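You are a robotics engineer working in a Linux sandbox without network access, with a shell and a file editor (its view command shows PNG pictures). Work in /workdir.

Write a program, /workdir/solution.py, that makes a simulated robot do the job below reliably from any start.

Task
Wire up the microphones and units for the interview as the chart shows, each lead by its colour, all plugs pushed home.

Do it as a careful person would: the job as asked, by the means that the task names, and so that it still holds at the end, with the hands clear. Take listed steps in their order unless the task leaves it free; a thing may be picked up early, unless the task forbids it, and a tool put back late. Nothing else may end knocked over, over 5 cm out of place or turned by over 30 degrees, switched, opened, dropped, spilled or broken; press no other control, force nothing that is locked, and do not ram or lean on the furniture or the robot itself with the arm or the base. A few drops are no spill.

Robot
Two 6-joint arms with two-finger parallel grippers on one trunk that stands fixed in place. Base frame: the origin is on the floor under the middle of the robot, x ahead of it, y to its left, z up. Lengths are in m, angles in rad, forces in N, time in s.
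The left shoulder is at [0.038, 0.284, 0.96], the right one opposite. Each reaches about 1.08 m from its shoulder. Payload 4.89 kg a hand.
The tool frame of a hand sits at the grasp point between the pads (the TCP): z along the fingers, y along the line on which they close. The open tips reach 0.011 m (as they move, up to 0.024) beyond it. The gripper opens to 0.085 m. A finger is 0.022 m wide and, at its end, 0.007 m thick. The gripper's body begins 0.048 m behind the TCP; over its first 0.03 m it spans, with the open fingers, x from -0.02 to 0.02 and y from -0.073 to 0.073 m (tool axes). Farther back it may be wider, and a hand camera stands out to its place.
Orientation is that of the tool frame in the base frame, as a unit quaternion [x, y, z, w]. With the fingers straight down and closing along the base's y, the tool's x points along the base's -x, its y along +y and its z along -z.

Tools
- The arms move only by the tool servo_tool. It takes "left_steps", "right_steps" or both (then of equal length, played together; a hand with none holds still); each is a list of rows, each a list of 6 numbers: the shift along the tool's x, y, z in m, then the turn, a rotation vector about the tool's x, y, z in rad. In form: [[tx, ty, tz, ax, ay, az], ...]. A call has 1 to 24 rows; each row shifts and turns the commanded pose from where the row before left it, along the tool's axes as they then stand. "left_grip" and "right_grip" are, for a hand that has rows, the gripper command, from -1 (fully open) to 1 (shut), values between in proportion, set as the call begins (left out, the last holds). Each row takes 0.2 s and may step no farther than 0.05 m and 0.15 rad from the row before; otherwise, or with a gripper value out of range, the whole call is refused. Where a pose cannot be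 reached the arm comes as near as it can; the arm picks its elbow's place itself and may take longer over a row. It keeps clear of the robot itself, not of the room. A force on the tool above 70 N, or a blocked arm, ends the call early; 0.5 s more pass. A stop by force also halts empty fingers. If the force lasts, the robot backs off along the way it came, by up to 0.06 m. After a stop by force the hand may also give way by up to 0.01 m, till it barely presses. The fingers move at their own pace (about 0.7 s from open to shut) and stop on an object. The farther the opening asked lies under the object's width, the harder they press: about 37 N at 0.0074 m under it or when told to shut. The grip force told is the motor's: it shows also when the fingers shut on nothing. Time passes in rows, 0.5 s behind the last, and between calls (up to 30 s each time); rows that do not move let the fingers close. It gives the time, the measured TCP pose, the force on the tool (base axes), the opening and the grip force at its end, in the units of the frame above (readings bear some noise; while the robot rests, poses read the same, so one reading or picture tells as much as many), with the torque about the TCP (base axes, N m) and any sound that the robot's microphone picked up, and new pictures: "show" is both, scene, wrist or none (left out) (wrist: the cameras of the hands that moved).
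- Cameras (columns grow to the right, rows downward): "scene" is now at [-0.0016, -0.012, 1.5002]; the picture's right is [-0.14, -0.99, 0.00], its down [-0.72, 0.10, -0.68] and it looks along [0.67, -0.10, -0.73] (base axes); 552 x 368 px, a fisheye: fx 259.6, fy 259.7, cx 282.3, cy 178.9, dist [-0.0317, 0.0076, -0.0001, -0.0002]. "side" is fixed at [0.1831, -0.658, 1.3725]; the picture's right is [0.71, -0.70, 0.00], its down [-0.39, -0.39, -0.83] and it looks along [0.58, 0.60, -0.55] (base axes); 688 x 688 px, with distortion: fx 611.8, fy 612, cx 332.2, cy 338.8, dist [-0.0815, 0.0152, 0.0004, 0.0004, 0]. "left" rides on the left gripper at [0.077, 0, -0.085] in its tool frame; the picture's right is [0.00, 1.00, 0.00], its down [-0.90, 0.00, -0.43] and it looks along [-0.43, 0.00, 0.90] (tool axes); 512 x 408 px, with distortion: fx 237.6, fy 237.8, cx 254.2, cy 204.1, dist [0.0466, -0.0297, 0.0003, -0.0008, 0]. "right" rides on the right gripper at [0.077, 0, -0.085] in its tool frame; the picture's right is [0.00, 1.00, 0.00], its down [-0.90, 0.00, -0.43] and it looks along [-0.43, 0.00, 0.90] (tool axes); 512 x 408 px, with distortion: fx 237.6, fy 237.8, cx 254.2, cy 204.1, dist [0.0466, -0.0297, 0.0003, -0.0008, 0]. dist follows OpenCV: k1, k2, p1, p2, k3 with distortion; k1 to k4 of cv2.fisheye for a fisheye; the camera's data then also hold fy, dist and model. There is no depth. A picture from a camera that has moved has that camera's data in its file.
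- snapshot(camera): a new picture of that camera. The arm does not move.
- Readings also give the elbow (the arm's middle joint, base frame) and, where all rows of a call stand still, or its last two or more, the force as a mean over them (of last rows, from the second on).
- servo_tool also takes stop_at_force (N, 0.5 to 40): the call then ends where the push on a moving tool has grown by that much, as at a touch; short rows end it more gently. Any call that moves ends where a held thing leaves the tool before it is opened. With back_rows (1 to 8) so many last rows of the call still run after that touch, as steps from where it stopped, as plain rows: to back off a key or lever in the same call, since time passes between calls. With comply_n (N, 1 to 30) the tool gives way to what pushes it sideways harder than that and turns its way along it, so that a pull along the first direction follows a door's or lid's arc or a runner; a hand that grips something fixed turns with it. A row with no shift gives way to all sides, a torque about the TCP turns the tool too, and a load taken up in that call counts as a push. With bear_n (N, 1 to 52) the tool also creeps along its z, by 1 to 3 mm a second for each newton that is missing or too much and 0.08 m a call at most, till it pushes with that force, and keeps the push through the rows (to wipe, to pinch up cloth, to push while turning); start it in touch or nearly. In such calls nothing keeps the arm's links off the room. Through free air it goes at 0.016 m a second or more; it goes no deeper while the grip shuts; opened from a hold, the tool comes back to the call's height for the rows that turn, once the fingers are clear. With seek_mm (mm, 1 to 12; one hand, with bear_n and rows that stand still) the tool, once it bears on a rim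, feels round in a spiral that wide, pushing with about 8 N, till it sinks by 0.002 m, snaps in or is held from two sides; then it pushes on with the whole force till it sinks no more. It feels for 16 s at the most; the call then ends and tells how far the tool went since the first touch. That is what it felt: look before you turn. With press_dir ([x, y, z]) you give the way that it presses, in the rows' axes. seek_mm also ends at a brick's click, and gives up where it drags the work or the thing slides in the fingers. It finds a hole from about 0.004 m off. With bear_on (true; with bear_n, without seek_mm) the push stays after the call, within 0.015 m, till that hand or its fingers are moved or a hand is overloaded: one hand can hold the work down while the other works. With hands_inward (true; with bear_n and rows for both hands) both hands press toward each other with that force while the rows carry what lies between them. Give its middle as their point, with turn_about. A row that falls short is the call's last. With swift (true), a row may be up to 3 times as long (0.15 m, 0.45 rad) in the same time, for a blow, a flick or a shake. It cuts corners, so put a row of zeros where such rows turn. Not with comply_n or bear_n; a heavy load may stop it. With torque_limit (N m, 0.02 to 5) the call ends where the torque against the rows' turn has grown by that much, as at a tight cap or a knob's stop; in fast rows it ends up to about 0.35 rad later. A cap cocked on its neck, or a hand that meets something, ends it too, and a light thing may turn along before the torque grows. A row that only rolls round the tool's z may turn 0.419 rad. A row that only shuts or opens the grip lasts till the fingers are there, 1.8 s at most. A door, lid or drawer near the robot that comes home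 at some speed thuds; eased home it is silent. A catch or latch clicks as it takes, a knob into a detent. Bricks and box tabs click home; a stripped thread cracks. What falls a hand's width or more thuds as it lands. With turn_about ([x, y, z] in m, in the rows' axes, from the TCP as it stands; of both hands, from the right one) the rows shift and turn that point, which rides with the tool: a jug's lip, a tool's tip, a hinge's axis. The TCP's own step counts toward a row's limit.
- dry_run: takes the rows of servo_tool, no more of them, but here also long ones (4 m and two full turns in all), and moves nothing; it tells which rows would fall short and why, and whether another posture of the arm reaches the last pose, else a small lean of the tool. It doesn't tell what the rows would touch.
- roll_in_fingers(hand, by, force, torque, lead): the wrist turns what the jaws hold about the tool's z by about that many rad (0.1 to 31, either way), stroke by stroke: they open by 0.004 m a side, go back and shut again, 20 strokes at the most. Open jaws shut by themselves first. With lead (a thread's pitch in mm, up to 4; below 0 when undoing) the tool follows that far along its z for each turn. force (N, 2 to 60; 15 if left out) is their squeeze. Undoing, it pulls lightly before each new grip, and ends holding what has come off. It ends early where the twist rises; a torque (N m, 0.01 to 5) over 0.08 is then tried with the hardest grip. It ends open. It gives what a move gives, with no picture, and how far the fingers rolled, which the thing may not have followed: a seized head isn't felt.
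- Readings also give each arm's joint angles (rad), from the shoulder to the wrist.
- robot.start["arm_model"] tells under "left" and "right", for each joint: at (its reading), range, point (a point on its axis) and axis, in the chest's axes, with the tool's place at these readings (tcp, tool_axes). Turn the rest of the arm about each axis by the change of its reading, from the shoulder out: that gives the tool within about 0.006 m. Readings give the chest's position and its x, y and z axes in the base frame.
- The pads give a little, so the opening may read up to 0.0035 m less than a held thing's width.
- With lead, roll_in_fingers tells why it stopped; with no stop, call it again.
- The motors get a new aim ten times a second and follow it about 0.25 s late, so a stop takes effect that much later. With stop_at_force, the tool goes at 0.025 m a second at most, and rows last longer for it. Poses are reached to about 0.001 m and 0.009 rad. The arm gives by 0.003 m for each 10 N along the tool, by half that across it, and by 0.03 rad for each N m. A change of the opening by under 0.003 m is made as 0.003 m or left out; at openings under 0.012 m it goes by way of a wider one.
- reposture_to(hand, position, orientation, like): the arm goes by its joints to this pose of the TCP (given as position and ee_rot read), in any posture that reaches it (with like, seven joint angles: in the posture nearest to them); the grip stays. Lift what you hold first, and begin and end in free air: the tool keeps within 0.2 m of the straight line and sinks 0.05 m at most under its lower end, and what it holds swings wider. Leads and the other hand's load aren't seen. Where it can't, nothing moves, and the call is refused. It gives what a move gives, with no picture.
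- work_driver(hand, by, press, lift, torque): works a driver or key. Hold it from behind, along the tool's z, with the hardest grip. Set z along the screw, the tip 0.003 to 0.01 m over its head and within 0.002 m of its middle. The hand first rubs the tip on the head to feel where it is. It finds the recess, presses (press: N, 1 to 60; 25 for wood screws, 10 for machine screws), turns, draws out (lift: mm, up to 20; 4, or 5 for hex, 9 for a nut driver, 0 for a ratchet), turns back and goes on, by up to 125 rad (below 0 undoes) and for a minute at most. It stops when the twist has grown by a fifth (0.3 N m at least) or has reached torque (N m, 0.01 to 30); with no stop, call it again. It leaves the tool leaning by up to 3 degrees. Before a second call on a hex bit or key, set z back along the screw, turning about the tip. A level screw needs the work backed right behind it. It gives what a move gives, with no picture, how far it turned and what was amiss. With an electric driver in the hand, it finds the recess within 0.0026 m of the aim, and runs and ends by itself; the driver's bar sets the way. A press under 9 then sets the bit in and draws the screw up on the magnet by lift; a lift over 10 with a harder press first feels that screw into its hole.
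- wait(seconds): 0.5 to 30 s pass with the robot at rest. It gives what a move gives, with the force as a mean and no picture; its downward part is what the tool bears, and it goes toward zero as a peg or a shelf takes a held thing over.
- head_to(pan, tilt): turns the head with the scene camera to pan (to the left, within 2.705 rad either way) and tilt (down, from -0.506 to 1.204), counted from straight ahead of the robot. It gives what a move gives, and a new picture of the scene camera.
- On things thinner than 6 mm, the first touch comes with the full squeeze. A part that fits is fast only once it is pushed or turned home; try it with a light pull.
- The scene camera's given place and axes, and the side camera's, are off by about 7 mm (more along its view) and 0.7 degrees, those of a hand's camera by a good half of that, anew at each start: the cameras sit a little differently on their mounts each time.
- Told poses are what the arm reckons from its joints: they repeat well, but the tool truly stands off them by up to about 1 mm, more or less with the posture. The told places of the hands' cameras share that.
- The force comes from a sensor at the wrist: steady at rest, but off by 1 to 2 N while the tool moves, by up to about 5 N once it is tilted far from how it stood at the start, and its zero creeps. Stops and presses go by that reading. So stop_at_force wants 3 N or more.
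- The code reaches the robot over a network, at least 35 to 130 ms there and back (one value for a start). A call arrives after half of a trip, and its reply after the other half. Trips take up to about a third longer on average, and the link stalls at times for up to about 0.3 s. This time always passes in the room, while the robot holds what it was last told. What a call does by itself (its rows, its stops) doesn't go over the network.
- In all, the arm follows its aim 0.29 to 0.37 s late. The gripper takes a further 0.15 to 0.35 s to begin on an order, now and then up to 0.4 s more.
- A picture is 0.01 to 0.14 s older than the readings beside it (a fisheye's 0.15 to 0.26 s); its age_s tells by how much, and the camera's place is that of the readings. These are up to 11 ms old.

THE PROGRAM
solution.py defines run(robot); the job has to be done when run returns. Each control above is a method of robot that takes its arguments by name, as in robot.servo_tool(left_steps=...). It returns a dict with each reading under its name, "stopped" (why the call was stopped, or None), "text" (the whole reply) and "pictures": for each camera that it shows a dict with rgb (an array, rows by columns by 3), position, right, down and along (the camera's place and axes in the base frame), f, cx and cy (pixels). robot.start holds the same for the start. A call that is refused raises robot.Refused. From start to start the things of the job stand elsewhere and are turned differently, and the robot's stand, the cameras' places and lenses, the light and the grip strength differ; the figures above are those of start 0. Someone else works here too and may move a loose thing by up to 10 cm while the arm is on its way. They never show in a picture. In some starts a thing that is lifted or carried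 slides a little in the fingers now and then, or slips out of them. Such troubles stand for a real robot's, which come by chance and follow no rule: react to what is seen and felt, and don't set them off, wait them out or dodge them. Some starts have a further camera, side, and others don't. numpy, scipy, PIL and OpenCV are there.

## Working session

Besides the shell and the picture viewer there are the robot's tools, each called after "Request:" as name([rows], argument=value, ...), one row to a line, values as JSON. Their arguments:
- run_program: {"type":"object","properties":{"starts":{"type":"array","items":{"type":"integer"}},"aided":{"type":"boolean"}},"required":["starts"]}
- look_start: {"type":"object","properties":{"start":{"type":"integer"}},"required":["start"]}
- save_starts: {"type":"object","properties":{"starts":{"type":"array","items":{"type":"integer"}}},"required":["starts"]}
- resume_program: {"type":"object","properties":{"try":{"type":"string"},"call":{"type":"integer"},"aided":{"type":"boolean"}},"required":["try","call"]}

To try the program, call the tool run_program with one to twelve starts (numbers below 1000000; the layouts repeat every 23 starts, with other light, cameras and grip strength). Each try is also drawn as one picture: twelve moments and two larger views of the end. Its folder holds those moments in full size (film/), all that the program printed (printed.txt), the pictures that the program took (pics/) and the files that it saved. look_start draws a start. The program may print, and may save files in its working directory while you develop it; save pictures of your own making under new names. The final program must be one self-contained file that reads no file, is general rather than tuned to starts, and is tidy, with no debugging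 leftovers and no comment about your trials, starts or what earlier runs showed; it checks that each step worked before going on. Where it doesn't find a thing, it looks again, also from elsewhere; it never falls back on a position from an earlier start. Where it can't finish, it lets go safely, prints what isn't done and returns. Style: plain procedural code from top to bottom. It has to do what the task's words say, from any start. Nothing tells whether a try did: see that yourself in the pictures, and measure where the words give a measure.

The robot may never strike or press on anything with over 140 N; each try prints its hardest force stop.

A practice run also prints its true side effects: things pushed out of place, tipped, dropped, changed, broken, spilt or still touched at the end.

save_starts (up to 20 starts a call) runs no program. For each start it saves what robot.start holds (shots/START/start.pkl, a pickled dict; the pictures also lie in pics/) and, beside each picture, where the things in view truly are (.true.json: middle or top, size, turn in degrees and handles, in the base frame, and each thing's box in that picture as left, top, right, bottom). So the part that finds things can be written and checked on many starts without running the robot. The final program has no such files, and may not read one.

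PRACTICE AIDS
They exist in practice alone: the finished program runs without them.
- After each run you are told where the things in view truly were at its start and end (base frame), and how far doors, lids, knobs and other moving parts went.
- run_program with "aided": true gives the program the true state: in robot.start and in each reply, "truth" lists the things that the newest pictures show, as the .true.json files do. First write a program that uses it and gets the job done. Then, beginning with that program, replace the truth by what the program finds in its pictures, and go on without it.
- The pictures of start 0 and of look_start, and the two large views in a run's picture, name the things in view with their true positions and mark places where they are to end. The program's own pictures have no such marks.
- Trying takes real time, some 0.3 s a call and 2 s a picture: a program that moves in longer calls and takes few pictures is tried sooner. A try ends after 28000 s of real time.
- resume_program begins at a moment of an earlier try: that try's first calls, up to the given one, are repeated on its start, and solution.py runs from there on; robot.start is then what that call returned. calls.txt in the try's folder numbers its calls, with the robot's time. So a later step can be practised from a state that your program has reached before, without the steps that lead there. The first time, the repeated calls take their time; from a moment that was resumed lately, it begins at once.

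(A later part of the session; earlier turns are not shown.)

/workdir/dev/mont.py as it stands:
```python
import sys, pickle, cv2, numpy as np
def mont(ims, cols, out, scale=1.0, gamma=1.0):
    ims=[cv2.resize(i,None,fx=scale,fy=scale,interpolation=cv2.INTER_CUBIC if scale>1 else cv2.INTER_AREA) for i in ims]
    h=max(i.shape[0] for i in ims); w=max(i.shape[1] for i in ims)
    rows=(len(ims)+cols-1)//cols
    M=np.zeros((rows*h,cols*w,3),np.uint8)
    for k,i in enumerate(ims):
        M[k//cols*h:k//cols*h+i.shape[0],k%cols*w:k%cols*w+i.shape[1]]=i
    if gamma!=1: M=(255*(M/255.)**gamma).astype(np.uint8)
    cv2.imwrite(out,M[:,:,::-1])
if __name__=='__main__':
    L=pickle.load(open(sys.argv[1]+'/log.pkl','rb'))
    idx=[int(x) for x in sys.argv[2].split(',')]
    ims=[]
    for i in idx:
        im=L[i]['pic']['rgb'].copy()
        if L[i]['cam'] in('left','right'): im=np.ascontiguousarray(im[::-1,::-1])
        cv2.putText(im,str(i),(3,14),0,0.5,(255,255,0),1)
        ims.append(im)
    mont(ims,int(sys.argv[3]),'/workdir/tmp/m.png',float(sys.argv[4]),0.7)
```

```bash
cd /workdir && cat src/s5_plan.py src/s6_job.py
```

```text
# ---------------------------------------------------------------- planning

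def socket_point(hand, socket):
    box, label = socket
    return on_box(world["boxes"][box], SOCKETS[box][label], top_height(hand))


def plug_rods(plug):
    """A plug as rods (end, end, radius)."""
    size, shoulder, direction = PLUGS[plug["kind"]], plug["shoulder"], plug["direction"]
    rear, nose = shoulder - direction * size["barrel"], size["nose"] - size["nose_radius"]
    return [(shoulder - direction * 0.005, rear + direction * 0.005, size["radius"]),
            (shoulder, shoulder + direction * nose, size["nose_radius"]),
            (rear, rear - direction * CONE, 0.004)]


def fixed_rods(hand):
    """Knobs, microphone stalks and heads, and the plugs that are already in."""
    z, rods = top_height(hand), []
    for knob in MIXER_KNOBS:
        spot = on_box(world["boxes"]["mixer"], knob, z + 0.006)
        rods.append((spot, spot, 0.015))
    for name in MICROPHONES:
        if name in world["boxes"]:
            foot, knee, head = (on_box(world["boxes"][name], (x, 0), z + h)
                                for x, h in ((0.038, 0), (0.040, 0.045), (0.077, 0.122)))
            rods += [(foot, knee, 0.007), (knee, head, 0.015), (head, head, 0.032)]
    for plug in world["seated"].values():
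        rods += plug_rods(plug)
    return rods


def rod_distance(points, rods):
    distance = np.full(points.shape[:-1], 1.0)
    for a, b, radius in rods:
        along = np.clip((points - a) @ (b - a) / max((b - a) @ (b - a), 1e-9), 0, 1)
        distance = np.minimum(distance, np.linalg.norm(points - a - along[..., None] * (b - a), axis=-1) - radius)
    return distance


def box_distance(hand, points, skip=None):
    distance = np.full(points.shape[:-1], 1.0)
    for name, (x, y, yaw) in world["boxes"].items():
        if name != skip:
            local = (points - [x, y, top_height(hand)]) @ turn([0, 0, yaw])
            beyond = np.concatenate([np.abs(local[..., :2]) - half_size(name), local[..., 2:]], -1)
            distance = np.minimum(distance, np.linalg.norm(np.maximum(beyond, 0), axis=-1)
                                  + np.minimum(beyond.max(-1), 0))
    return distance


def room_distance(points):
    """Distance to the chart that leans behind the mixer and to the wall on the left."""
    x, y, _ = world["boxes"]["mixer"]
    chart = (x + 0.14 + 0.6 * np.maximum(points[..., 2] - 0.76, 0) - points[..., 0]) * 0.85
    return np.minimum(np.maximum(chart, np.abs(points[..., 1] - y + 0.1) - 0.28), y + 0.75 - points[..., 1])


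def gripper_points(gap):
    """Points on the hand, about a centimetre apart, in the tool frame."""
    points = []
    for piece in gripper_pieces(gap):
        corners = piece.reshape(2, 2, 2, 3)
        counts = [int(np.linalg.norm(np.diff(corners, axis=k), axis=-1).max() / 0.014) + 2 for k in range(3)]
        a, b, c = (np.linspace([1, 0], [0, 1], n) for n in counts)
        points.append(np.einsum("ai,bj,ck,ijkx->abcx", a, b, c, corners).reshape(-1, 3))
    return np.concatenate(points)


def clearance(hand, poses, gap, extra=None):
    """For each tool pose, how near hand and wrist come to anything fixed; -1 where it is out of reach."""
    p, R = np.array([pose[0] for pose in poses]), np.array([pose[1] for pose in poses])
    local = gripper_points(gap)
    if extra is not None:
        local = np.r_[local, extra]
    _, wrist, reached = arm_joints(hand, p, R)
    body = p[:, None] - np.linspace(0.11, 0.27, 7)[:, None] * R[:, None, :, 2]
    points = np.concatenate([p[:, None] + local @ R.transpose(0, 2, 1), body, wrist], 1)
    radii = np.r_[np.zeros(len(local)), np.full(7, 0.042), np.full(3, 0.075)]
    table = points[..., 2] - table_height(hand) + 0.008
    distance = np.minimum.reduce([box_distance(hand, points), rod_distance(points, fixed_rods(hand)),
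                                  room_distance(points), table])
    return np.where(reached, (distance - radii).min(1), -1)


def raised(pose, height):
    return pose[0] + height * UP, pose[1]


def backed_off(pose, distance):
    return pose[0] - distance * pose[1][:, 2], pose[1]


def grasp_pose(plug, lean, roll, shift, gap):
    """Fingertips astride the barrel, leaning back over the cord, the camera above the plug."""
    direction, radius = plug["direction"], PLUGS[plug["kind"]]["radius"]
    across = turn(roll * direction) @ unit(np.cross(UP, direction))
    above = np.cross(direction, across)
    x, z = np.cos(lean) * direction + np.sin(lean) * above, np.sin(lean) * direction - np.cos(lean) * above
    depth = (radius - 0.001 - (gap / 2 + 0.007) * abs(np.sin(roll)) + shift * np.sin(roll)) / np.cos(roll)
    behind = 0.024 + 0.0115 * (np.radians(50) - lean)
    corner = plug["shoulder"] - behind * direction - depth * above + shift * across
    return corner + 0.011 * x - 0.024 * z, np.c_[x, np.cross(z, x), z]


def in_hand(plug, pose):
    """The plug's shoulder and direction in the tool frame, once the fingers have centred it."""
    p, R = pose
    return (R.T @ (plug["shoulder"] - p)) * [1, 0, 1], unit((R.T @ plug["direction"]) * [1, 0, 1])


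def plugging_pose(held, point, yaw):
    """The tool pose that holds the plug upright with its shoulder at the point."""
    shoulder, direction = held
    R = tool(yaw, np.arctan2(direction[0], direction[2]))
    return point - R @ shoulder, R


def release_gap(kind):
    return 2 * PLUGS[kind]["radius"] + 0.009


def plan_plugging(hand, kind, held, socket):
    """The best turn about the vertical for putting a held plug in: (cost, yaw), or None."""
    yaws = np.radians(np.arange(-90, 91, 15))
    homes = [plugging_pose(held, socket_point(hand, socket), yaw) for yaw in yaws]
    poses = [pose for home in homes for pose in (home, raised(home, 0.06), backed_off(home, 0.03), backed_off(home, 0.06))]
    room = clearance(hand, poses, release_gap(kind)).reshape(len(yaws), -1).min(1)
    costs = 0.6 * np.abs(yaws) + 150 * np.maximum(0.012 - room, 0) + 100 * (room < 0.002)
    return (costs.min(), yaws[costs.argmin()]) if costs.min() < 100 else None


def plan_grasps(hand, plug, neighbours, leans):
    """For each lean that is possible, the best way to take the plug: (cost, lean, roll, shift, gap)."""
    width, plans = 2 * PLUGS[plug["kind"]]["radius"], []
    rods = [rod for other in neighbours for rod in plug_rods(other)]
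    rolls = np.radians((0, -7, 7, -13, 13) if plug["kind"] == "mic" else (0, -7, 7))
    for play, shifts in ((0.010, (0, -0.002, 0.002)), (0.006, (0,))):
        gap = width + play
        ways = [(lean, roll, shift, gap) for lean in leans for roll in rolls for shift in shifts]
        poses = [grasp_pose(plug, *way) for way in ways]
        room = np.minimum(clearance(hand, poses, gap), clearance(hand, [raised(pose, 0.05) for pose in poses], gap))
        fingers = gripper_points(gap)
        pads = (fingers[:, 2] > 0) & (np.abs(fingers[:, 1]) < gap / 2 + 0.0075)
        for way, (p, R), free in zip(ways, poses, room):
            near = rod_distance(p + fingers @ R.T, rods)
            cost = (200 * max(0.007 - free, 0) + 150 * max(0.002 - near[pads].min(), 0) + 40 * max(-near.min(), 0)
                    + 3 * abs(way[1]) + 50 * abs(way[2]) + 60 * (0.010 - play))
            if free > 0.0025:
                plans.append((cost, *way))
    return [min(plan for plan in plans if plan[1] == lean) for lean in leans if any(plan[1] == lean for plan in plans)]


def plan_connection(hand, plugs, neighbours, sockets):
    """Choose plug, grasp and socket together; None if no plug can be taken in a way that can be put in."""
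    leans, best = np.radians((45, 52, 38, 31, 24)), None
    pluggings = {}
    for plug in plugs:
        others = [other for other in plugs + neighbours if other is not plug]
        for cost, *way in plan_grasps(hand, plug, others, leans):
            for socket in sockets:
                if (way[0], socket) not in pluggings:
                    held = in_hand(plug, grasp_pose(plug, *way))
                    pluggings[way[0], socket] = plan_plugging(hand, plug["kind"], held, socket)
                if pluggings[way[0], socket]:
                    total = (cost + pluggings[way[0], socket][0] + 2 * abs(way[0] - leans[0])
                             + 0.5 * (not plug["flat"]) + 2.0 * sockets.index(socket))
                    if best is None or total < best["cost"]:
                        best = {"cost": total, "plug": plug, "way": way, "socket": socket, "others": others}
    return best


def between(start, end, count):
    w = Rotation.from_matrix(start[1].T @ end[1]).as_rotvec()
    return [(start[0] + (end[0] - start[0]) * t, start[1] @ turn(w * t)) for t in np.linspace(0, 1, count)]


def route(hand, goal, gap, extra=None):
    """Poses that lead from where the hand is to the goal, as low as keeps clear of everything."""
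    start, options = world["aim"][hand], []
    for height in (0, 0.87, 0.90, 0.93, 0.96, 1.0):
        for upright in (False, True):
            first, last = (raised(pose, max(height - pose[0][2], 0)) for pose in (start, goal))
            halfway = [((first[0] + last[0]) / 2, tool(0, 0.2))] if upright else []
            stops = [start, first] + halfway + [last, goal]
            poses = [pose for a, b in zip(stops, stops[1:]) for pose in between(a, b, 2 if a[1] is b[1] and height else 12)]
            room = clearance(hand, poses, gap, extra)
            joints = arm_joints(hand, np.array([pose[0] for pose in poses]), np.array([pose[1] for pose in poses]))[0]
            margin = room.min() - min(0.02, room[0] - 0.001, room[-1] - 0.001) - (np.abs(np.diff(joints, axis=0)).max() > 2)
            stops = [b for a, b in zip(stops, stops[1:]) if a[1] is not b[1] or np.linalg.norm(a[0] - b[0]) > 1e-6]
            if margin >= 0:
                return stops
            options.append((margin, stops))
    note("no clear route", max(option[0] for option in options))  # DEV
    return max(options, key=lambda option: option[0])[1]


# ---------------------------------------------------------------- looking round

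def look(hand, pose, gap=None, extra=None):
    """Go to the pose and take a picture there."""
    width = max(finger_gap(hand), gap or 0)
    poses = route(hand, pose, width, extra) if "mixer" in world["boxes"] else [pose]
    reply = move(hand, poses, gap, picture=True)
    if hand not in reply.get("pictures", {}):
        reply = move(hand, [], picture=True)
    return make_view(hand, reply["pictures"][hand])


def park(hand):
    pose = np.array([0.58, world["boxes"]["mixer"][1] + 0.42 * SIDE[hand], 1.05]), tool()
    if np.linalg.norm(world["aim"][hand][0] - pose[0]) > 0.01:
        move(hand, route(hand, pose, WIDE_OPEN), WIDE_OPEN)


def sharpen_box(views, box, place):
    return box_candidates(views, box, np.array(place), (0.012, 0.012),
                          place[2] + np.radians(np.arange(-6, 6.1, 1.0)), cell=0.001)[0]


def find_mixer():
    views = []
    for x, y, z in ((0.76, 0.25, 1.02), (0.80, 0.16, 1.04), (0.68, 0.18, 1.08)):
        for hand in SIDE:
            views.append(look(hand, (np.array([x, y * SIDE[hand] - 0.02, z]), tool()), WIDE_OPEN))
            if hand not in world["table colour"]:
                learn_table_colour(views[-1])
        score, *place = box_candidates(views, "mixer", np.array([0.85, -0.02]), (0.17, 0.25),
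                                       np.radians(np.arange(-35, 36, 2.5)), cell=0.002)[0]
        note("mixer", score, place)  # DEV
        if score > 0.74:
            world["boxes"]["mixer"] = place
            return True
    return False


def calibrate_hand(hand):
    park(OTHER[hand])
    s = SIDE[hand]
    for _ in range(3):
        x, y, _ = world["boxes"]["mixer"]
        target = np.array([x, y, top_height(hand)])
        views = [look(hand, camera_pose(target, 0.23, 0, 0.12))]
        score, *place = box_candidates(views, "mixer", target, (0.12, 0.12), np.radians(np.arange(-35, 36, 2.5)), cell=0.002)[0]
        world["boxes"]["mixer"] = sharpen_box(views, "mixer", place)[1:]
        target[:2] = world["boxes"]["mixer"][:2]
        for distance, yaw, pitch in ((0.2, -0.8 * s, 0.15), (0.16, -0.3 * s, 0.6), (0.2, 0.7 * s, 0.3), (0.15, 0.1 * s, 0.25)):
            views.append(look(hand, camera_pose(target + [0.01, 0, 0], distance, yaw, pitch)))
        if calibrate(hand, views):
            world["boxes"]["mixer"] = sharpen_box(views[:2], "mixer", world["boxes"]["mixer"])[1:]
            return True
    return False


def find_boxes(hand):
    """Find the microphones (left hand) or the units (right hand) beside the mixer."""
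    x, y, _ = world["boxes"]["mixer"]
    centre = np.array([x + 0.08, y + 0.33 * SIDE[hand], top_height(hand)])
    yaws, views = np.radians(np.arange(-48, 49, 6)), []
    for shift, distance, pitch in ((0.07, 0.30, 0.15), (-0.07, 0.30, 0.15), (0, 0.36, 0.05), (0.13, 0.28, 0.3)):
        views.append(look(hand, camera_pose(centre + [0, shift * SIDE[hand], 0], distance, 0, pitch), WIDE_OPEN))
        if len(views) < 2:
            continue
        if hand == "left":
            found = box_candidates(views, "host", centre, (0.18, 0.19), yaws, count=3)
            found = dict(zip(MICROPHONES, sorted(found, key=lambda f: f[2])))
        else:
            found = {box: box_candidates(views, box, centre, (0.18, 0.19), yaws)[0] for box in UNITS}
        note("boxes", {k: np.round(v, 3) for k, v in found.items()})  # DEV
        if min(f[0] for f in found.values()) > 0.86:
            for box, f in found.items():
                world["boxes"][box] = sharpen_box(views, box, f[1:])[1:]
            return True
    return False


def look_for_plugs(hand, colour, kind, wanted):
    """Two views from above where the lead was last seen, then all along the table: the plugs and the views."""
    x, y, _ = world["boxes"]["mixer"]
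    spots = [np.array([x - 0.09, y + d * SIDE[hand], 0]) for d in ((0.0, 0.22, 0.42) if colour == "purple" else (0.22, 0.42, 0.0))]
    if colour in world["last seen"]:
        spots.insert(0, world["last seen"][colour])
    best = [], []
    for spot in spots:
        target = np.array([min(spot[0] + 0.02, 0.88), spot[1], table_height(hand)])
        views = [look(hand, camera_pose(target, 0.30, 0, pitch), WIDE_OPEN) for pitch in (0.15, -0.15)]
        plugs = find_plugs(views, colour, kind, wanted)
        if len(plugs) == wanted:
            return plugs, views
        if len(plugs) > len(best[0]):
            best = plugs, views
    return best


# ---------------------------------------------------------------- handling a plug

def force_up(hand):
    return world["reading"][hand + "_force"][2]


def holds(hand, kind):
    return abs(finger_gap(hand) - 2 * PLUGS[kind]["radius"]) < 0.002


def lowest_corner(pose, gap):
    p, R = pose
    pieces = gripper_pieces(gap)
    return (p + np.r_[pieces[0], pieces[5]] @ R.T)[:, 2].min()


def take_plug(hand, plug, way):
    """Look once more from close by, feel for the table and grip: the plug in the tool frame, or None."""
    colour, kind, gap = plug["colour"], plug["kind"], way[-1]
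    view = look(hand, raised(grasp_pose(plug, *way), 0.055), gap + 0.02)
    views = [view]
    if not plug["flat"]:
        p, R = world["aim"][hand]
        views.append(look(hand, (p + 0.02 * UP + 0.03 * R[:, 1] * np.sign(-R[0, 1]), R)))
    seen = fit_plug(views, colour, kind, plug["shoulder"], plug["direction"], plug["flat"])
    note("close look", np.round((seen["shoulder"] - plug["shoulder"]) * 1000, 1), np.round(seen["direction"] - plug["direction"], 3), seen["score"], seen["flat"])  # DEV
    if seen["score"] < 0.6 or np.linalg.norm(barrel_middle(seen) - barrel_middle(plug)) > 0.008:
        return None
    pose = grasp_pose(seen, *way)
    move(hand, [raised(pose, 0.055), raised(pose, 0.02)], gap, step=0.018)
    if seen["flat"]:
        move(hand, [raised(pose, -0.0045)], step=0.008, rest=1)
        error = lowest_corner(measured_pose(hand), gap) - (seen["shoulder"][2] - PLUGS[kind]["radius"])
        note("touch", round(error * 1000, 1), world["reading"][hand + "_force"])  # DEV
        if error > 0.003:
            move(hand, [raised(pose, 0.06)])
            return None
        seen["shoulder"] = seen["shoulder"] + error * UP
        pose = raised(pose, error)
    move(hand, [pose], step=0.008, rest=1)
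    held = in_hand(seen, measured_pose(hand))
    move(hand, [], 0.0, rest=1)
    move(hand, [], picture=True)  # DEV
    note("grip", finger_gap(hand), world["reading"][hand + "_force"], held)  # DEV
    if not holds(hand, kind):
        move(hand, [], gap, rest=1)
        move(hand, [raised(pose, 0.06)])
        return None
    world["laid"] = pose
    move(hand, [raised(pose, 0.05)], step=0.02)
    return held


def held_points(kind, held):
    shoulder, direction = held
    return shoulder + np.outer(np.linspace(-0.02, PLUGS[kind]["nose"], 5), direction)


def tip_depth(hand, kind, held):
    p, R = measured_pose(hand)
    return top_height(hand) - (p + R @ (held[0] + held[1] * PLUGS[kind]["nose"]))[2]


def put_in(hand, colour, kind, held, socket):
    """Carry the plug over the socket, find the hole and push till it snaps home."""
    nose = PLUGS[kind]["nose"]
    plan = plan_plugging(hand, kind, held, socket)
    if plan is None:
        return False
    yaw = plan[1]
    point = socket_point(hand, socket)
    view = look(hand, plugging_pose(held, point + (nose + 0.028) * UP, yaw), extra=held_points(kind, held))
    if not holds(hand, kind):
        return False
    found, clearness = locate_socket(view, socket)
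    note("socket", socket, "yaw", round(np.degrees(yaw)), None if found is None else np.round((found - point) * 1000, 1), round(clearness, 2))  # DEV
    if clearness < 0.4:
        return False
    p, R = measured_pose(hand)
    aimed, aimed_R = world["aim"][hand]
    point = found + ((aimed + aimed_R @ held[0]) - (p + R @ held[0])) * [1, 1, 0]
    ahead, aside = heading(yaw, 0.0), heading(yaw + np.pi / 2, 0.0)
    for forward, sideways in ((0, 0), (2.2, 0), (-2.2, 0), (0, 2.2), (0, -2.2), (4.4, 0), (-4.4, 0)):
        home = plugging_pose(held, point + (forward * ahead + sideways * aside) / 1000, yaw)
        move(hand, [raised(home, nose + 0.004)], step=0.012)
        move(hand, [raised(home, nose - 0.008)], step=0.003, rest=1)
        note("try", forward, sideways, "depth", round(tip_depth(hand, kind, held) * 1000, 1), world["reading"][hand + "_force"])  # DEV
        if tip_depth(hand, kind, held) > 0.003:
            break
        move(hand, [raised(home, nose + 0.004)], step=0.012)
    else:
        move(hand, [raised(home, nose + 0.03)])
        return False
    snapped = False
    for beyond in np.arange(0.004, 0.046, 0.007):
        reply = move(hand, [raised(home, -beyond)], step=0.004, rest=1)
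        snapped = "snap" in reply["text"]
        p, R = measured_pose(hand)  # DEV
        note("push", round(beyond * 1000), "off", np.round((p + R @ held[0] - found) * 1000, 1), np.round(np.degrees(Rotation.from_matrix(R @ home[1].T).as_rotvec()), 1), reply[hand + "_force"], reply[hand + "_torque"], snapped)  # DEV
        if snapped or reply["stopped"] or force_up(hand) > 52:
            break
    home = raised(home, nose - tip_depth(hand, kind, held) - 0.001)
    move(hand, [home], step=0.01, rest=2)
    p, R = measured_pose(hand)  # DEV
    note("seated", "off", np.round((p + R @ held[0] - found) * 1000, 1), world["reading"][hand + "_force"])  # DEV
    if not snapped:
        move(hand, [raised(home, nose + 0.03)], step=0.01)
        return False
    move(hand, [], release_gap(kind), rest=1)
    move(hand, [backed_off(home, 0.06)], step=0.02, picture=True)
    world["seated"][socket] = {"colour": colour, "kind": kind, "shoulder": found, "direction": -UP}
    return True


def lay_down(hand, kind):
    """Put the plug back where it was taken and let go."""
    pose = world["laid"]
    if finger_gap(hand) > 0.003:
        move(hand, route(hand, raised(pose, 0.05), finger_gap(hand)))
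        move(hand, [raised(pose, 0.002)], step=0.012)
        move(hand, [], release_gap(kind), rest=1)
        move(hand, [raised(pose, 0.06)])


def connect(colour, kind, hand, sockets):
    """Put both plugs of one lead in."""
    for _ in range(6):
        empty = [socket for socket in sockets if socket not in world["seated"]]
        if not empty:
            break
        note("---", colour, empty)  # DEV
        plugs, views = look_for_plugs(hand, colour, kind, len(empty))
        if not plugs:
            break
        world["last seen"][colour] = np.mean([barrel_middle(plug) for plug in plugs], 0)
        neighbours = [plug for other, its_kind, its_hand, its_sockets in CHART
                      if other != colour and its_hand == hand and not all(s in world["seated"] for s in its_sockets)
                      for plug in find_plugs(views, other, its_kind)]
        plan = plan_connection(hand, plugs, neighbours, empty)
        note("plugs", [(np.round(p["shoulder"], 3), np.round(p["direction"], 2), p["flat"], round(p["score"], 2)) for p in plugs])  # DEV
        if plan is None:
            note("no plan")  # DEV
            break
        note("plan", np.round(plan["plug"]["shoulder"], 3), plan["socket"], np.round(np.degrees(plan["way"][:2])), plan["way"][2:], round(plan["cost"], 2))  # DEV
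        held = take_plug(hand, plan["plug"], plan["way"])
        if held is not None and not put_in(hand, colour, kind, held, plan["socket"]):
            lay_down(hand, kind)


def run(robot):
    world.clear()
    world.update({"robot": robot, "reading": robot.start, "random": np.random.default_rng(0), "mount": {}, "top": {},
                  "table colour": {}, "boxes": {}, "seated": {}, "last seen": {}})
    world["aim"] = {hand: measured_pose(hand) for hand in SIDE}
    if not find_mixer():
        print("Not done: the mixer was not found, so nothing is wired.")
        return
    for hand in SIDE:
        if calibrate_hand(hand) and find_boxes(hand):
            for colour, kind, its_hand, sockets in CHART:
                if its_hand == hand:
                    connect(colour, kind, hand, sockets)
        park(hand)
    for colour, _, _, sockets in CHART:
        for box, label in sockets:
            if (box, label) not in world["seated"]:
                print(f"Not done: the {colour} lead is not in {box} {label}.")
```

```bash
cd /workdir && cat src/s2_camera.py src/s3_boxes.py src/s4_plugs.py
```

```text
# ---------------------------------------------------------------- pictures

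# Hue and its half width in degrees, and the saturation over which a pixel comes to count.
HUES = {"red": (-3, 18, 0.2, 0.55), "orange": (-54, 12, 0.25, 0.65), "yellow": (-85, 10, 0.3, 0.8),
        "green": (-152, 16, 0.2, 0.6), "blue": (128, 11, 0.4, 0.65), "purple": (69, 14, 0.25, 0.6),
        "teal": (157, 12, 0.25, 0.42), "slate": (128, 14, 0.15, 0.26)}


def make_view(hand, picture):
    """A hand camera's picture with its place, its lens and the pixels that the hand leaves free."""
    u, _, vt = np.linalg.svd(np.c_[picture["right"], picture["down"], picture["along"]])
    view = {"hand": hand, "rgb": picture["rgb"], "place": np.array(picture["position"], float),
            "axes": u @ vt, "dist": np.array(picture["dist"], float), "tool": measured_pose(hand),
            "focal": np.array([picture["f"], picture["fy"]]), "centre": np.array([picture["cx"], picture["cy"]])}
    p, R = view["tool"]
    free = np.ones(view["rgb"].shape[:2], np.uint8)
    for piece in gripper_pieces(finger_gap(hand))[:-3]:
        corners = project(view, p + piece @ R.T)
        cv2.fillConvexPoly(free, cv2.convexHull(np.round(corners).astype(np.int32)), 0)
    margin = 5 if hand in world["mount"] else 25
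    view["free"] = cv2.erode(free, np.ones((margin, margin), np.uint8), borderValue=0).astype(np.float32)
    return view


def camera(view, mount=None):
    """Where the camera truly is: its told place, corrected by the shift and turn of its mount."""
    if mount is None:
        mount = world["mount"].get(view["hand"], np.zeros(6))
    return view["place"] + view["axes"] @ mount[:3], view["axes"] @ turn(mount[3:])


def project(view, points, mount=None):
    place, axes = camera(view, mount)
    q = (np.asarray(points) - place) @ axes
    depth = np.maximum(q[..., 2], 1e-3)
    x, y = np.clip(q[..., 0] / depth, -1.6, 1.6), np.clip(q[..., 1] / depth, -1.6, 1.6)
    k1, k2, p1, p2, k3 = view["dist"][:5]
    r2 = np.minimum(x * x + y * y, 2.3)
    gain = 1 + r2 * (k1 + r2 * (k2 + r2 * k3))
    return np.stack([x * gain + 2 * p1 * x * y + p2 * (r2 + 2 * x * x),
                     y * gain + p1 * (r2 + 2 * y * y) + 2 * p2 * x * y], -1) * view["focal"] + view["centre"]


def sample(image, pixels):
    """The image's values at an array of pixels; zero outside."""
    flat = pixels.reshape(-1, pixels.shape[-2], 2).astype(np.float32)
    values = cv2.remap(image, flat[..., 0], flat[..., 1], cv2.INTER_LINEAR)
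    return values.reshape(pixels.shape[:-1] + image.shape[2:])


def level_grid(xs, ys, z, cell):
    """Points of a level plane, laid out as seen from the robot: far side on top, left side left."""
    x, y = np.meshgrid(np.arange(xs[1], xs[0], -cell), np.arange(ys[1], ys[0], -cell), indexing="ij")
    return np.stack([x, y, np.full(x.shape, z)], -1)


def learn_table_colour(view):
    pixels = project(view, level_grid((0.63, 0.80), (-0.5, 0.5), 0.74, 0.004))
    seen = sample(view["rgb"], pixels)[sample(view["free"], pixels) > 0.99].astype(float)
    bright = seen[:, 1] > np.percentile(seen[:, 1], 35)
    world["table colour"][view["hand"]] = np.median(seen[bright], axis=0)


def tones(view):
    """Per pixel and relative to the table, in logarithms: hue, saturation, brightest and darkest channel."""
    if "tones" not in view:
        rgb = cv2.GaussianBlur(view["rgb"].astype(np.float32), (0, 0), 0.6)
        log = np.log(rgb / world["table colour"][view["hand"]].astype(np.float32) + 0.04)
        red, blue = log[..., 0] - log[..., 1], log[..., 2] - log[..., 1]
        view["tones"] = {"hue": np.degrees(np.arctan2(blue, red)), "saturation": np.hypot(red, blue),
                         "blue": blue, "high": log.max(-1), "low": log.min(-1)}
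    return view["tones"]


def colour_map(view, colour):
    """How much each pixel looks like the colour, from 0 to 1."""
    if colour not in view:
        t = tones(view)
        if colour == "black":
            share = ramp(t["high"], -0.35, -0.85) * ramp(t["saturation"], 0.6, 0.4)
        elif colour == "white":
            share = (ramp(t["high"] + 3 * np.minimum(t["blue"], 0.15), 0.15, 0.6) * ramp(t["blue"], 0.0, 0.08)
                     * ramp(t["saturation"], 0.4, 0.3))
        else:
            hue, width, low, high = HUES[colour]
            off = np.abs((t["hue"] - hue + 180) % 360 - 180)
            share = ramp(off, width + 8, width) * ramp(t["saturation"], low, high) * ramp(t["high"], -1.7, -1.3)
        view[colour] = share.astype(np.float32)
    return view[colour]


def ramp(value, low, high):
    return np.clip((value - low) / (high - low), 0, 1)


# ---------------------------------------------------------------- boxes, sockets and calibration

BOX_COLOURS = {"mixer": "slate", "recorder": "red", "link": "teal"}
LABEL_SIZES = {"IN": (0.007, 0.010), "OUT": (0.007, 0.021), "PHONES": (0.006, 0.033), "RETURN": (0.006, 0.033)}
LABEL_AHEAD = 0.021


def socket_radius(box, label):
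    return 0.0085 if box in MICROPHONES or label.startswith("MIC") else 0.0036


def top_height(hand):
    return world["top"].get(hand, 0.74 + BOX_HEIGHT)


def box_features(view):
    """Channels to match boxes on: dark body, bright fine print, and each box colour."""
    if "features" not in view:
        low = tones(view)["low"]
        plain = cv2.morphologyEx(low, cv2.MORPH_OPEN, np.ones((9, 9), np.uint8))
        body = ramp(plain, -0.3, -0.7)
        marks = ramp(low - plain, 0.1, 0.7) * ramp(plain, -0.3, -0.5) * ramp(tones(view)["saturation"], 0.6, 0.45)
        view["features"] = [body, marks] + [colour_map(view, colour) for colour in BOX_COLOURS.values()]
    return view["features"]


def box_patterns(box, cell):
    """What the box's top looks like from above: weights for its outline and inside, and its print."""
    hx, hy = half_size(box)
    x, y = level_grid((-hx - 0.008, hx + 0.008), (-hy - 0.008, hy + 0.008), 0, cell).transpose(2, 0, 1)[:2]
    inside = ((np.abs(x) < hx) & (np.abs(y) < hy)).astype(np.float32)
    around = (1 - inside) * (x > -hx)
    marks = np.zeros_like(inside)
    for label, (sx, sy) in SOCKETS[box].items():
        high, wide = LABEL_SIZES.get(label, (0.007, 0.026))
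        marks[(np.abs(x - sx + LABEL_AHEAD) < high / 2) & (np.abs(y - sy) < wide / 2)] = 1
        marks[np.abs(np.hypot(x - sx, y - sy) - socket_radius(box, label)) < 0.0007] = 0.5
    marks = cv2.GaussianBlur(marks, (0, 0), 0.001 / cell)
    core = inside * (np.abs(x) < hx - 0.004) * (np.abs(y) < hy - 0.004)
    marks = (marks - marks[core > 0].mean()) * core
    return inside / inside.sum(), (around / around.sum()).astype(np.float32), core, marks / np.linalg.norm(marks)


def box_candidates(views, box, centre, reach, yaws, count=1, cell=0.0015):
    """The best places (score, x, y, yaw) for a box within reach = (x, y) of the centre."""
    span = np.hypot(*half_size(box)) + 0.01 + np.asarray(reach)
    grid = level_grid((centre[0] - span[0], centre[0] + span[0]), (centre[1] - span[1], centre[1] + span[1]), 0, cell)
    total, seen = 0, 0
    for view in views:
        pixels = project(view, grid + top_height(view["hand"]) * UP)
        free = sample(view["free"], pixels)[..., None]
        total, seen = total + free * np.dstack([sample(f, pixels) for f in box_features(view)]), seen + free
    body, marks, *colours = (total / np.maximum(seen, 0.5)).transpose(2, 0, 1).astype(np.float32)
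    seen = np.minimum(seen[..., 0], 1)
    colours = dict(zip(BOX_COLOURS, colours))
    tint = colours.pop(box) if box in BOX_COLOURS else body - colours["recorder"] - colours["link"]
    marks = cv2.GaussianBlur(marks, (0, 0), 0.001 / cell)
    patterns = box_patterns(box, cell)
    rows, columns = patterns[0].shape
    size = int(np.hypot(rows, columns)) | 1
    scores = []
    for yaw in yaws:
        warp = cv2.getRotationMatrix2D((columns / 2, rows / 2), np.degrees(yaw), 1)
        warp[:, 2] += [size // 2 - columns / 2, size // 2 - rows / 2]
        inside, around, core, printed = (cv2.warpAffine(p, warp, (size, size)) for p in patterns)
        outline = cv2.filter2D(body, -1, inside) + cv2.filter2D(seen - body, -1, around)
        spread = cv2.filter2D(marks ** 2, -1, core) - cv2.filter2D(marks, -1, core) ** 2 / core.sum()
        fit = cv2.filter2D(marks, -1, printed) / np.sqrt(np.maximum(spread, 0) + 0.5)
        scores.append(0.25 * outline + 0.25 * cv2.filter2D(tint, -1, inside) + 0.5 * fit)
    best, which = np.max(scores, 0), np.argmax(scores, 0)
    best[(np.abs(grid[..., :2] - centre[:2]) > reach).any(-1)] = -1
    found = []
    for _ in range(count):
        i = np.unravel_index(best.argmax(), best.shape)
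        found.append((float(best[i]), grid[i][0], grid[i][1], yaws[which[i]]))
        best[np.linalg.norm(grid - grid[i], axis=-1) < 0.06] = -1
    return found


def peak(scores):
    """The place of an array's maximum, to a fraction of a cell; None if it lies on the border."""
    i, j = np.unravel_index(scores.argmax(), scores.shape)
    if not (0 < i < scores.shape[0] - 1 and 0 < j < scores.shape[1] - 1):
        return None
    lines = scores[i - 1:i + 2, j], scores[i, j - 1:j + 2]
    return np.array([i, j]) + [0.5 * (a - c) / min(a + c - 2 * b, -1e-9) for a, b, c in lines]


def match_print(views, mount, z):
    """Follow patches of the mixer's labels from view to view: their points and (point, view, pixel) rows."""
    cell, place = 0.0005, world["boxes"]["mixer"]
    local = level_grid((-0.015, 0.056), (-0.16, 0.16), 0, cell)[..., :2]
    plans, frees = [], []
    for view in views:
        pixels = project(view, on_box(place, local, z), mount)
        low = sample(tones(view)["low"], pixels)
        plans.append(cv2.GaussianBlur(low, (0, 0), 1.0) - cv2.GaussianBlur(low, (0, 0), 8))
        frees.append(cv2.blur(sample(view["free"], pixels), (29, 25)) > 0.99)
    points, rows, far = [], [], 26 if not mount.any() else 6
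    for x, y in MIXER_SOCKETS.values():
        for side in (-0.007, 0.007):
            i, j = np.round((local[0, 0] - [x - LABEL_AHEAD, y + side]) / cell).astype(int)
            first = next((k for k in range(len(views)) if frees[k][i, j]), None)
            matches = []
            for k, plan in enumerate(plans if first is not None else []):
                scores = cv2.matchTemplate(plan[i - 16 - far:i + 17 + far, j - 16 - far:j + 17 + far],
                                           plans[first][i - 16:i + 17, j - 16:j + 17], cv2.TM_CCOEFF_NORMED)
                at = peak(scores)
                if at is not None and scores.max() > 0.8 and frees[k][i + int(at[0]) - far, j + int(at[1]) - far]:
                    spot = on_box(place, local[i, j] - (at - far) * cell, z)
                    matches.append((len(points), k, *project(views[k], spot, mount)))
            if len(matches) >= 3:
                rows += matches
                points.append(on_box(place, local[i, j], z))
    return np.array(points), np.array(rows)


def calibrate(hand, views):
    """Find the camera's mount and the height of the box tops from views of the mixer's labels."""
    mount, z = np.zeros(6), top_height(hand)
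    for _ in range(3):
        points, rows = match_print(views, mount, z)
        if len(points) < 6 or len(rows) < 28:
            return False
        index, seen_in = rows[:, 0].astype(int), rows[:, 1].astype(int)

        def errors(v):
            spots = np.c_[v[7:].reshape(-1, 2), np.full(len(points), v[6])]
            off = [project(view, spots[index[seen_in == k]], v[:6]) - rows[seen_in == k, 2:]
                   for k, view in enumerate(views)]
            return np.r_[np.concatenate(off).ravel(), v[:3] * 20, v[3:6] * 10]

        fit = least_squares(errors, np.r_[mount, z, points[:, :2].ravel()], loss="soft_l1", f_scale=0.4, x_scale=0.001)
        mount, z = fit.x[:6], fit.x[6]
    note("calibration", hand, mount * 1000, z, len(points), len(rows), np.median(np.abs(fit.fun)))  # DEV
    if np.median(np.abs(fit.fun)) > 0.4:
        return False
    world["mount"][hand], world["top"][hand] = mount, z
    return True


def locate_socket(view, socket, reach=0.007):
    """The middle of a socket near where it is expected, by its round rim and its label: (point, clearness)."""
    box, label = socket
    cell, radius = 0.00025, socket_radius(box, label)
    place, (x, y), z = world["boxes"][box], SOCKETS[box][label], top_height(view["hand"])
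    half = int((radius + 0.003) / cell)
    span = reach + (half + 0.5) * cell
    grid = on_box(place, level_grid((x - span, x + span), (y - span, y + span), 0, cell)[..., :2], z)
    plan = sample(np.log(view["rgb"].astype(np.float32).mean(-1) + 15), project(view, grid))
    distance = np.hypot(*np.mgrid[-half:half + 1, -half:half + 1]) * cell - radius
    rim = np.exp(-(distance / 0.0006) ** 2 / 2)
    near = (np.abs(distance) < 0.0028).astype(np.float32)
    patterns = []
    for pattern in (near, near * np.tanh(distance / 0.0006), near * rim):
        for earlier in patterns:
            pattern = pattern - earlier * (pattern * earlier).sum()
        patterns.append((pattern / np.linalg.norm(pattern)).astype(np.float32))
    level, step, ridge = (cv2.matchTemplate(plan, pattern, cv2.TM_CCORR) for pattern in patterns)
    spread = np.maximum(cv2.matchTemplate(plan ** 2, near, cv2.TM_CCORR) - level ** 2, 1e-6)
    round_part = step ** 2 + np.maximum(ridge, 0) ** 2
    at = peak(round_part / np.sqrt(spread))
    if at is None:
        return None, 0.0
    i, j = np.round(at).astype(int)
    point = grid[0, 0] + (at[0] + half) * (grid[1, 0] - grid[0, 0]) + (at[1] + half) * (grid[0, 1] - grid[0, 0])
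    return point, float(round_part[i, j] / spread[i, j])


# ---------------------------------------------------------------- plugs

def table_height(hand):
    return top_height(hand) - BOX_HEIGHT


def heading(yaw, dip):
    """The unit vector that points along yaw and downward by dip."""
    return np.stack([np.cos(yaw) * np.cos(dip), np.sin(yaw) * np.cos(dip), -np.sin(dip) + 0 * yaw], -1)


def search(score, start, spread, rounds=10, tries=160):
    """Maximise a score that takes many parameter rows at once, by narrowing a random cloud."""
    best, cloud = np.array(start, float), np.diag(np.asarray(spread, float))
    middle, top = best, -np.inf
    for _ in range(rounds):
        rows = middle + world["random"].standard_normal((tries, len(cloud))) @ cloud
        rows[0], rows[1] = best, middle
        values = score(rows)
        order = np.argsort(-values)[:tries // 8]
        best, top = rows[order[0]], float(values[order[0]])
        cloud = (rows[order] - middle) / np.sqrt(len(order))
        middle = rows[order].mean(0)
    return best, top


def plug_pixels(view, shoulders, directions, spots):
    """Pixels of spots (along the axis, across the view, toward the camera) on many plug poses."""
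    across = unit(np.cross(directions, shoulders - camera(view)[0]))
    facing = np.cross(directions, across)
    return project(view, shoulders[:, None] + spots @ np.stack([directions, across, facing], 1))


def skin(alongs, radius, angles):
    return np.array([[t, radius * np.sin(a), radius * np.cos(a)] for t in alongs for a in angles])


def colour_score(views, colour, kind, shoulders, directions):
    """How well plug poses agree with the colours in the views: near 1 for a clear plug."""
    radius, barrel = PLUGS[kind]["radius"], PLUGS[kind]["barrel"]
    stations, tail = np.linspace(-barrel + 0.002, -RING - 0.002, 5), -barrel - CONE
    parts = [(colour, 1.0, skin(stations, radius, (-0.85, 0, 0.85))),
             (colour, -0.7, skin(stations, radius + 0.002, (-np.pi / 2, np.pi / 2))),
             (colour, -0.1 if colour == "white" else -0.35, skin((-RING + 0.002, -0.002), radius, (-0.8, 0, 0.8))),
             (colour, -0.3, skin((tail + 0.002, tail + 0.005), radius - 0.001, (-np.pi / 2, np.pi / 2))),
             ("black", 0.4, skin((tail + 0.002, tail + 0.005, tail + 0.008), 0.0035, (-0.4, 0.4))),
             (colour, 0.15, skin((tail - 0.002, tail - 0.005), CORD_RADIUS, (0,)))]
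    spots = np.concatenate([part[2] for part in parts])
    weights = np.concatenate([np.full(len(part[2]), part[1] / len(part[2])) for part in parts]) / 1.4
    black = np.concatenate([np.full(len(part[2]), part[0] == "black") for part in parts])
    total, seen = 0, 0
    for view in views:
        pixels = plug_pixels(view, shoulders, directions, spots)
        free = sample(view["free"], pixels)
        values = np.where(black, sample(colour_map(view, "black"), pixels), sample(colour_map(view, colour), pixels))
        total, seen = total + (values * free) @ weights, seen + free.mean(1)
    return total / np.maximum(seen, min(len(views), 1.3))


def plug_outline(kind):
    """Edges of a plug: for each, its spots, the way across it, and its weight."""
    radius, barrel, nose, nose_radius = PLUGS[kind].values()
    edges = []
    for t0, t1, r0, r1, weight in ((0.004, nose - 0.002, nose_radius, nose_radius, 0.7),
                                   (-0.012, -0.001, radius, radius, 1.0), (0.001 - barrel, -0.014, radius, radius, 1.0),
                                   (0.001 - barrel - CONE, -0.004 - barrel, 0.0033, 0.0043, 0.5)):
        for side in (-1, 1):
            edges.append((np.linspace([t0, side * r0, 0], [t1, side * r1, 0], 8), [0, 1, 0], weight))
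    for t, r, weight in ((nose, nose_radius, 1.5), (0, radius, 0.7), (-RING, radius, 1.0), (-barrel, radius, 1.0),
                         (-barrel - CONE, 0.003, 1.0)):
        edges.append((skin((t,), r, np.linspace(-0.9, 0.9, 8)), [1, 0, 0], weight))
    return edges


def edge_score(views, kind, shoulders, directions, masked=True):
    """How much contrast lies along the edges of plug poses, whatever its colour: from 0 to 1."""
    edges = plug_outline(kind)
    spots = np.concatenate([e[0] + side * 0.0005 * np.array(e[1]) for side in (-1, 1) for e in edges])
    weights = np.array([e[2] for e in edges]) / sum(e[2] for e in edges)
    total = 0
    for view in views:
        if "shades" not in view:
            view["shades"] = np.log(cv2.GaussianBlur(view["rgb"].astype(np.float32), (0, 0), 0.7) + 15)
        pixels = plug_pixels(view, shoulders, directions, spots)
        shades = sample(view["shades"], pixels).reshape(len(shoulders), 2, len(edges), 8, 3)
        change = shades[:, 0] - shades[:, 1]
        if masked:
            change *= sample(view["free"], pixels).reshape(len(shoulders), 2, len(edges), 8, 1).min(1)
        contrast = np.linalg.norm(change.reshape(len(shoulders), len(edges), 2, 4, 3).mean(3), axis=-1)
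        total = total + (contrast / (contrast + 0.25)).mean(-1) @ weights
    return total / len(views)


def fit_plug(views, colour, kind, shoulder, direction, lies_flat=False):
    """Settle a plug's pose on the views; one that lies flat on the table or on a box is told as such."""
    radius, hand = PLUGS[kind]["radius"], views[0]["hand"]

    def poses(rows):
        directions = heading(rows[:, 3], rows[:, 4])
        return rows[:, :3] + MIDDLE * directions, directions

    def rough(rows):
        return colour_score(views, colour, kind, *poses(rows))

    def fine(rows):
        return rough(rows) + edge_score(views, kind, *poses(rows))

    start = np.r_[shoulder - MIDDLE * direction, np.arctan2(direction[1], direction[0]), -np.arcsin(direction[2])]
    spread = np.array([0.003, 0.003, 0.003, 0.15, 0.2]) * ([1, 1, 0, 1, 0] if lies_flat else 1)
    best = search(rough, start, spread, rounds=7)[0]
    best, value = search(fine, best, spread * 0.4)
    floor = min((table_height(hand), top_height(hand)), key=lambda z: abs(z + radius - best[2]))
    sight = best[:3] - camera(views[-1])[0]
    level = np.r_[best[:3] + sight * (floor + radius - best[2]) / sight[2], best[3], 0]
    level, level_value = search(fine, level, [0.001, 0.001, 0, 0.04, 0], rounds=7)
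    flat = lies_flat or level_value > value - 0.05
    row = (level if flat else best)[None]
    (shoulder,), (direction,) = poses(row)
    return {"colour": colour, "kind": kind, "shoulder": shoulder, "direction": direction, "flat": flat,
            "score": float(rough(row)[0])}


def rays(view, pixels):
    lens = np.array([[view["focal"][0], 0, view["centre"][0]], [0, view["focal"][1], view["centre"][1]], [0, 0, 1]])
    flat = cv2.undistortPoints(np.array(pixels, float).reshape(-1, 1, 2), lens, view["dist"]).reshape(-1, 2)
    return np.c_[flat, np.ones(len(flat))] @ camera(view)[1].T


def barrel_middle(plug):
    return plug["shoulder"] - plug["direction"] * MIDDLE


def find_plugs(views, colour, kind, most=2):
    """The loose plugs of a colour that the views show, the clearest first."""
    radius, hand = PLUGS[kind]["radius"], views[0]["hand"]
    taken = [barrel_middle(plug) for plug in world["seated"].values() if plug["colour"] == colour]
    yaws, dips, heights = (a.ravel() for a in np.meshgrid(
        np.radians(np.arange(0, 360, 12)), (0, 0.6, 1.2, -0.5), table_height(hand) + radius + np.arange(8) * 0.0088))
    guesses = []
    for view in views:
        place = camera(view)[0]
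        size = radius * view["focal"][0] / (place[2] - table_height(hand))
        share = colour_map(view, colour) * view["free"]
        blobs = cv2.GaussianBlur(share, (0, 0), 0.8 * size) - 0.7 * cv2.GaussianBlur(share, (0, 0), 2.5 * size)
        for _ in range(8):
            _, strength, _, pixel = cv2.minMaxLoc(blobs)
            if strength < 0.15:
                break
            cv2.circle(blobs, pixel, int(2 * size), 0, -1)
            ray = rays(view, pixel)[0]
            directions = heading(yaws, dips)
            shoulders = place + np.outer((heights - place[2]) / ray[2], ray) + MIDDLE * directions
            values = colour_score(views, colour, kind, shoulders, directions)
            values -= 0.05 * (dips != 0) + 0.05 * (heights > heights.min())
            if ray[2] < -0.2:
                guesses.append((values.max(), shoulders[values.argmax()], directions[values.argmax()]))
    plugs, tried = [], []
    for value, shoulder, direction in sorted(guesses, key=lambda guess: -guess[0]):
        spot = shoulder - direction * MIDDLE
        if value < 0.25 or len(tried) >= most + 3:
            break
        if any(np.linalg.norm(spot - other) < 0.011 for other in tried + taken):
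            continue
        tried.append(spot)
        plug = fit_plug(views, colour, kind, shoulder, direction)
        if plug["score"] > 0.62 and all(np.linalg.norm(barrel_middle(plug) - other) > 0.011 for other in taken):
            plugs.append(plug)
    distinct = []
    for plug in sorted(plugs, key=lambda plug: -plug["score"] - 0.03 * plug["flat"]):
        sights = [unit([barrel_middle(p) - camera(view)[0] for p in [plug] + distinct]) for view in views]
        if all(np.linalg.norm(sight[1:] - sight[0], axis=-1).min(initial=1) > 3 * radius for sight in sights):
            distinct.append(plug)
    return distinct[:most]
```

```bash
cd /workdir && cat dev/dbg.py dev/build.py dev/rl.py dev/pv.py dev/off.py; ls runs; ls runs/010_start0 | head -20; nproc; free -g
```

```text
# ---- practice-only logging ----
import pickle as _pk, time as _tm
np.set_printoptions(precision=4, suppress=True, linewidth=250, legacy="1.25")
_LOG = []
def note(*a):
    print('[%d %.0fs]' % (len(_LOG) - 1, world['reading']['time']), *a)
def _strip(r):
    r = dict(r); r['pictures'] = {k: {a: b for a, b in v.items() if a != 'rgb'} for k, v in r.get('pictures', {}).items()}
    return r
class _Proxy:
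    def __init__(self, robot):
        self._r = robot; self.start = robot.start; self.Refused = robot.Refused
        _LOG.append(('start', {}, _strip(robot.start)))
    def __getattr__(self, name):
        def f(**kw):
            r = getattr(self._r, name)(**kw)
            _LOG.append((name, dict(kw), _strip(r)))
            if r.get('stopped'): note('STOPPED', r['stopped'][:150])
            for l in r.get('text', '').split('\n'):
                if l.startswith('heard') and l != 'heard: snap': note(l)
            return r
        return f
_run = run
def run(robot):
    try:
        _run(_Proxy(robot))
    finally:
        print('CPU', _tm.process_time(), 'END', world['reading']['time'], 'seated', len(world['seated']))
        if not globals().get('REPLAY'):
            _pk.dump(_LOG, open('log.pkl', 'wb'))
import glob,sys,re
s=''.join(open(f).read() for f in sorted(glob.glob('/workdir/src/s[0-9]*.py')))
if sys.argv[1:]==['final']:
    s=''.join(l for l in s.splitlines(True) if not l.rstrip().endswith('# DEV'))
else:
    s+=open('/workdir/dev/dbg.py').read()
    for f in sys.argv[1:]: s+=open(f).read()
open('/workdir/solution.py','w').write(s)
compile(s,'solution.py','exec'); print(len(s.splitlines()),'lines')
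import pickle,glob,cv2,numpy as np
def runlog(run,rgb=True):
    L=pickle.load(open(f'/workdir/runs/{run}/log.pkl','rb'))
    nums=sorted({int(f.split('/')[-1].split('_')[0]) for f in glob.glob(f'/workdir/runs/{run}/pics/*.png')})
    k=0
    for name,kw,r in L:
        if r.get('pictures'):
            for cam,p in r['pictures'].items():
                p['file']=f'/workdir/runs/{run}/pics/{nums[k]:03d}_{cam}.png'
                if rgb: p['rgb']=np.ascontiguousarray(cv2.imread(p['file'])[:,:,::-1])
            k+=1
    assert k==len(nums),(k,len(nums))
    return L
# usage: pv.py cols scale [crop=r0,r1,c0,c1] 010_start0:12,13- ...  (nearest picture at or after the call; 'N-' = at or before)
import sys,glob,cv2,numpy as np
from mont import mont
from rl import runlog
ims=[];crop=None
for a in sys.argv[3:]:
    if a.startswith('crop='): crop=[int(x) for x in a[5:].split(',')]; continue
    r,ii=a.split(':')
    if '_' in r and 'start' not in r: r=r.replace('_','_start')
    L=runlog(r,False)
    fs={i:list(e[2]['pictures'].values())[0]['file'] for i,e in enumerate(L) if e[2].get('pictures')}
    for i in ii.split(','):
        k=max(x for x in fs if x<=int(i[:-1])) if i.endswith('-') else min(x for x in fs if x>=int(i))
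        im=cv2.imread(fs[k])[:,:,::-1]
        if 'scene' not in fs[k] and 'side' not in fs[k]: im=im[::-1,::-1]
        if crop: im=im[crop[0]:crop[1],crop[2]:crop[3]]
        im=np.ascontiguousarray(im); cv2.putText(im,f"{r.split('start')[1]}:{k}",(3,14),0,0.5,(255,255,0),1); ims.append(im)
mont(ims,int(sys.argv[1]),'/workdir/tmp/m.png',float(sys.argv[2]),0.75)
import pickle,glob,sys,os,time
for f in sorted(glob.glob('/workdir/src/s[0-9]*.py')): exec(compile(open(f).read(),f,'exec'))
np.set_printoptions(precision=3,suppress=True,linewidth=170)
SURVEY=[1,2,4,8,10,11,12,14,16,17,20,22]
def load(n,mount=True):
    L=pickle.load(open(f'/workdir/runs/008_start{n}/log.pkl','rb'))
    world.clear(); world.update({'mount':{},'table colour':{},'top':{},'boxes':{},'seated':{},'random':np.random.default_rng(0)})
    f=f'/workdir/tmp/cal{n}.pkl'
    if mount and os.path.exists(f): world.update(pickle.load(open(f,'rb')))
    V=[]
    for e in L:
        world['reading']=e['r']; V.append(make_view(e['cam'],e['pic']))
    learn_table_colour(V[0]); learn_table_colour(V[1])
    return L,V
def mont(ims, cols, scale=1.0, gamma=0.75, out='/workdir/tmp/m.png'):
    ims=[(np.clip(i,0,1)*255).astype(np.uint8) if i.dtype!=np.uint8 else i for i in ims]
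    ims=[np.dstack([i]*3) if i.ndim==2 else i for i in ims]
    ims=[cv2.resize(i,None,fx=scale,fy=scale,interpolation=cv2.INTER_CUBIC if scale>1 else cv2.INTER_AREA) for i in ims]
    h=max(i.shape[0] for i in ims); w=max(i.shape[1] for i in ims)
    rows=(len(ims)+cols-1)//cols
    M=np.zeros((rows*h,cols*w,3),np.uint8)
    for k,i in enumerate(ims):
        M[k//cols*h:k//cols*h+i.shape[0],k%cols*w:k%cols*w+i.shape[1]]=i
    M=(255*(M/255.)**gamma).astype(np.uint8)
    cv2.imwrite(out,M[:,:,::-1])
def up(im): return np.ascontiguousarray(im[::-1,::-1])
def note(*a): print(*a)
def draw_box(im,v,name,place,col=(0,255,0)):
    hx,hy=half_size(name); z=top_height(v['hand'])
    c=project(v,on_box(place,[[hx,hy],[hx,-hy],[-hx,-hy],[-hx,hy]],z))
    cv2.polylines(im,[np.round(c*16).astype(np.int32)],True,col,1,cv2.LINE_AA,4)
    for l,s in SOCKETS[name].items():
        q=project(v,on_box(place,s,z)); cv2.circle(im,tuple(np.round(q*16).astype(int)),20,col,-1,cv2.LINE_AA,4)
def draw_plug(im,v,p,col=(0,255,0),k=1):
    for e in plug_outline(p['kind']):
        q=(plug_pixels(v,p['shoulder'][None],p['direction'][None],e[0])[0]+0.5)*k-0.5
        cv2.polylines(im,[np.round(q*16).astype(np.int32)],False,col,1,cv2.LINE_AA,4)
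003_start0
004_start0
005_start0
006_start0
007_start0
008_start1
008_start10
008_start11
008_start12
008_start14
008_start16
008_start17
008_start2
008_start20
008_start22
008_start4
008_start8
009_start0
010_start0
010_start2
010_start3
010_start5
010_start6
010_start7
calls.txt
film
film.png
log.pkl
pics
printed.txt
solution.py
2
               total        used        free      shared  buff/cache   available
Mem:               3           0           3           0           0           3
Swap:              0           0           0
```

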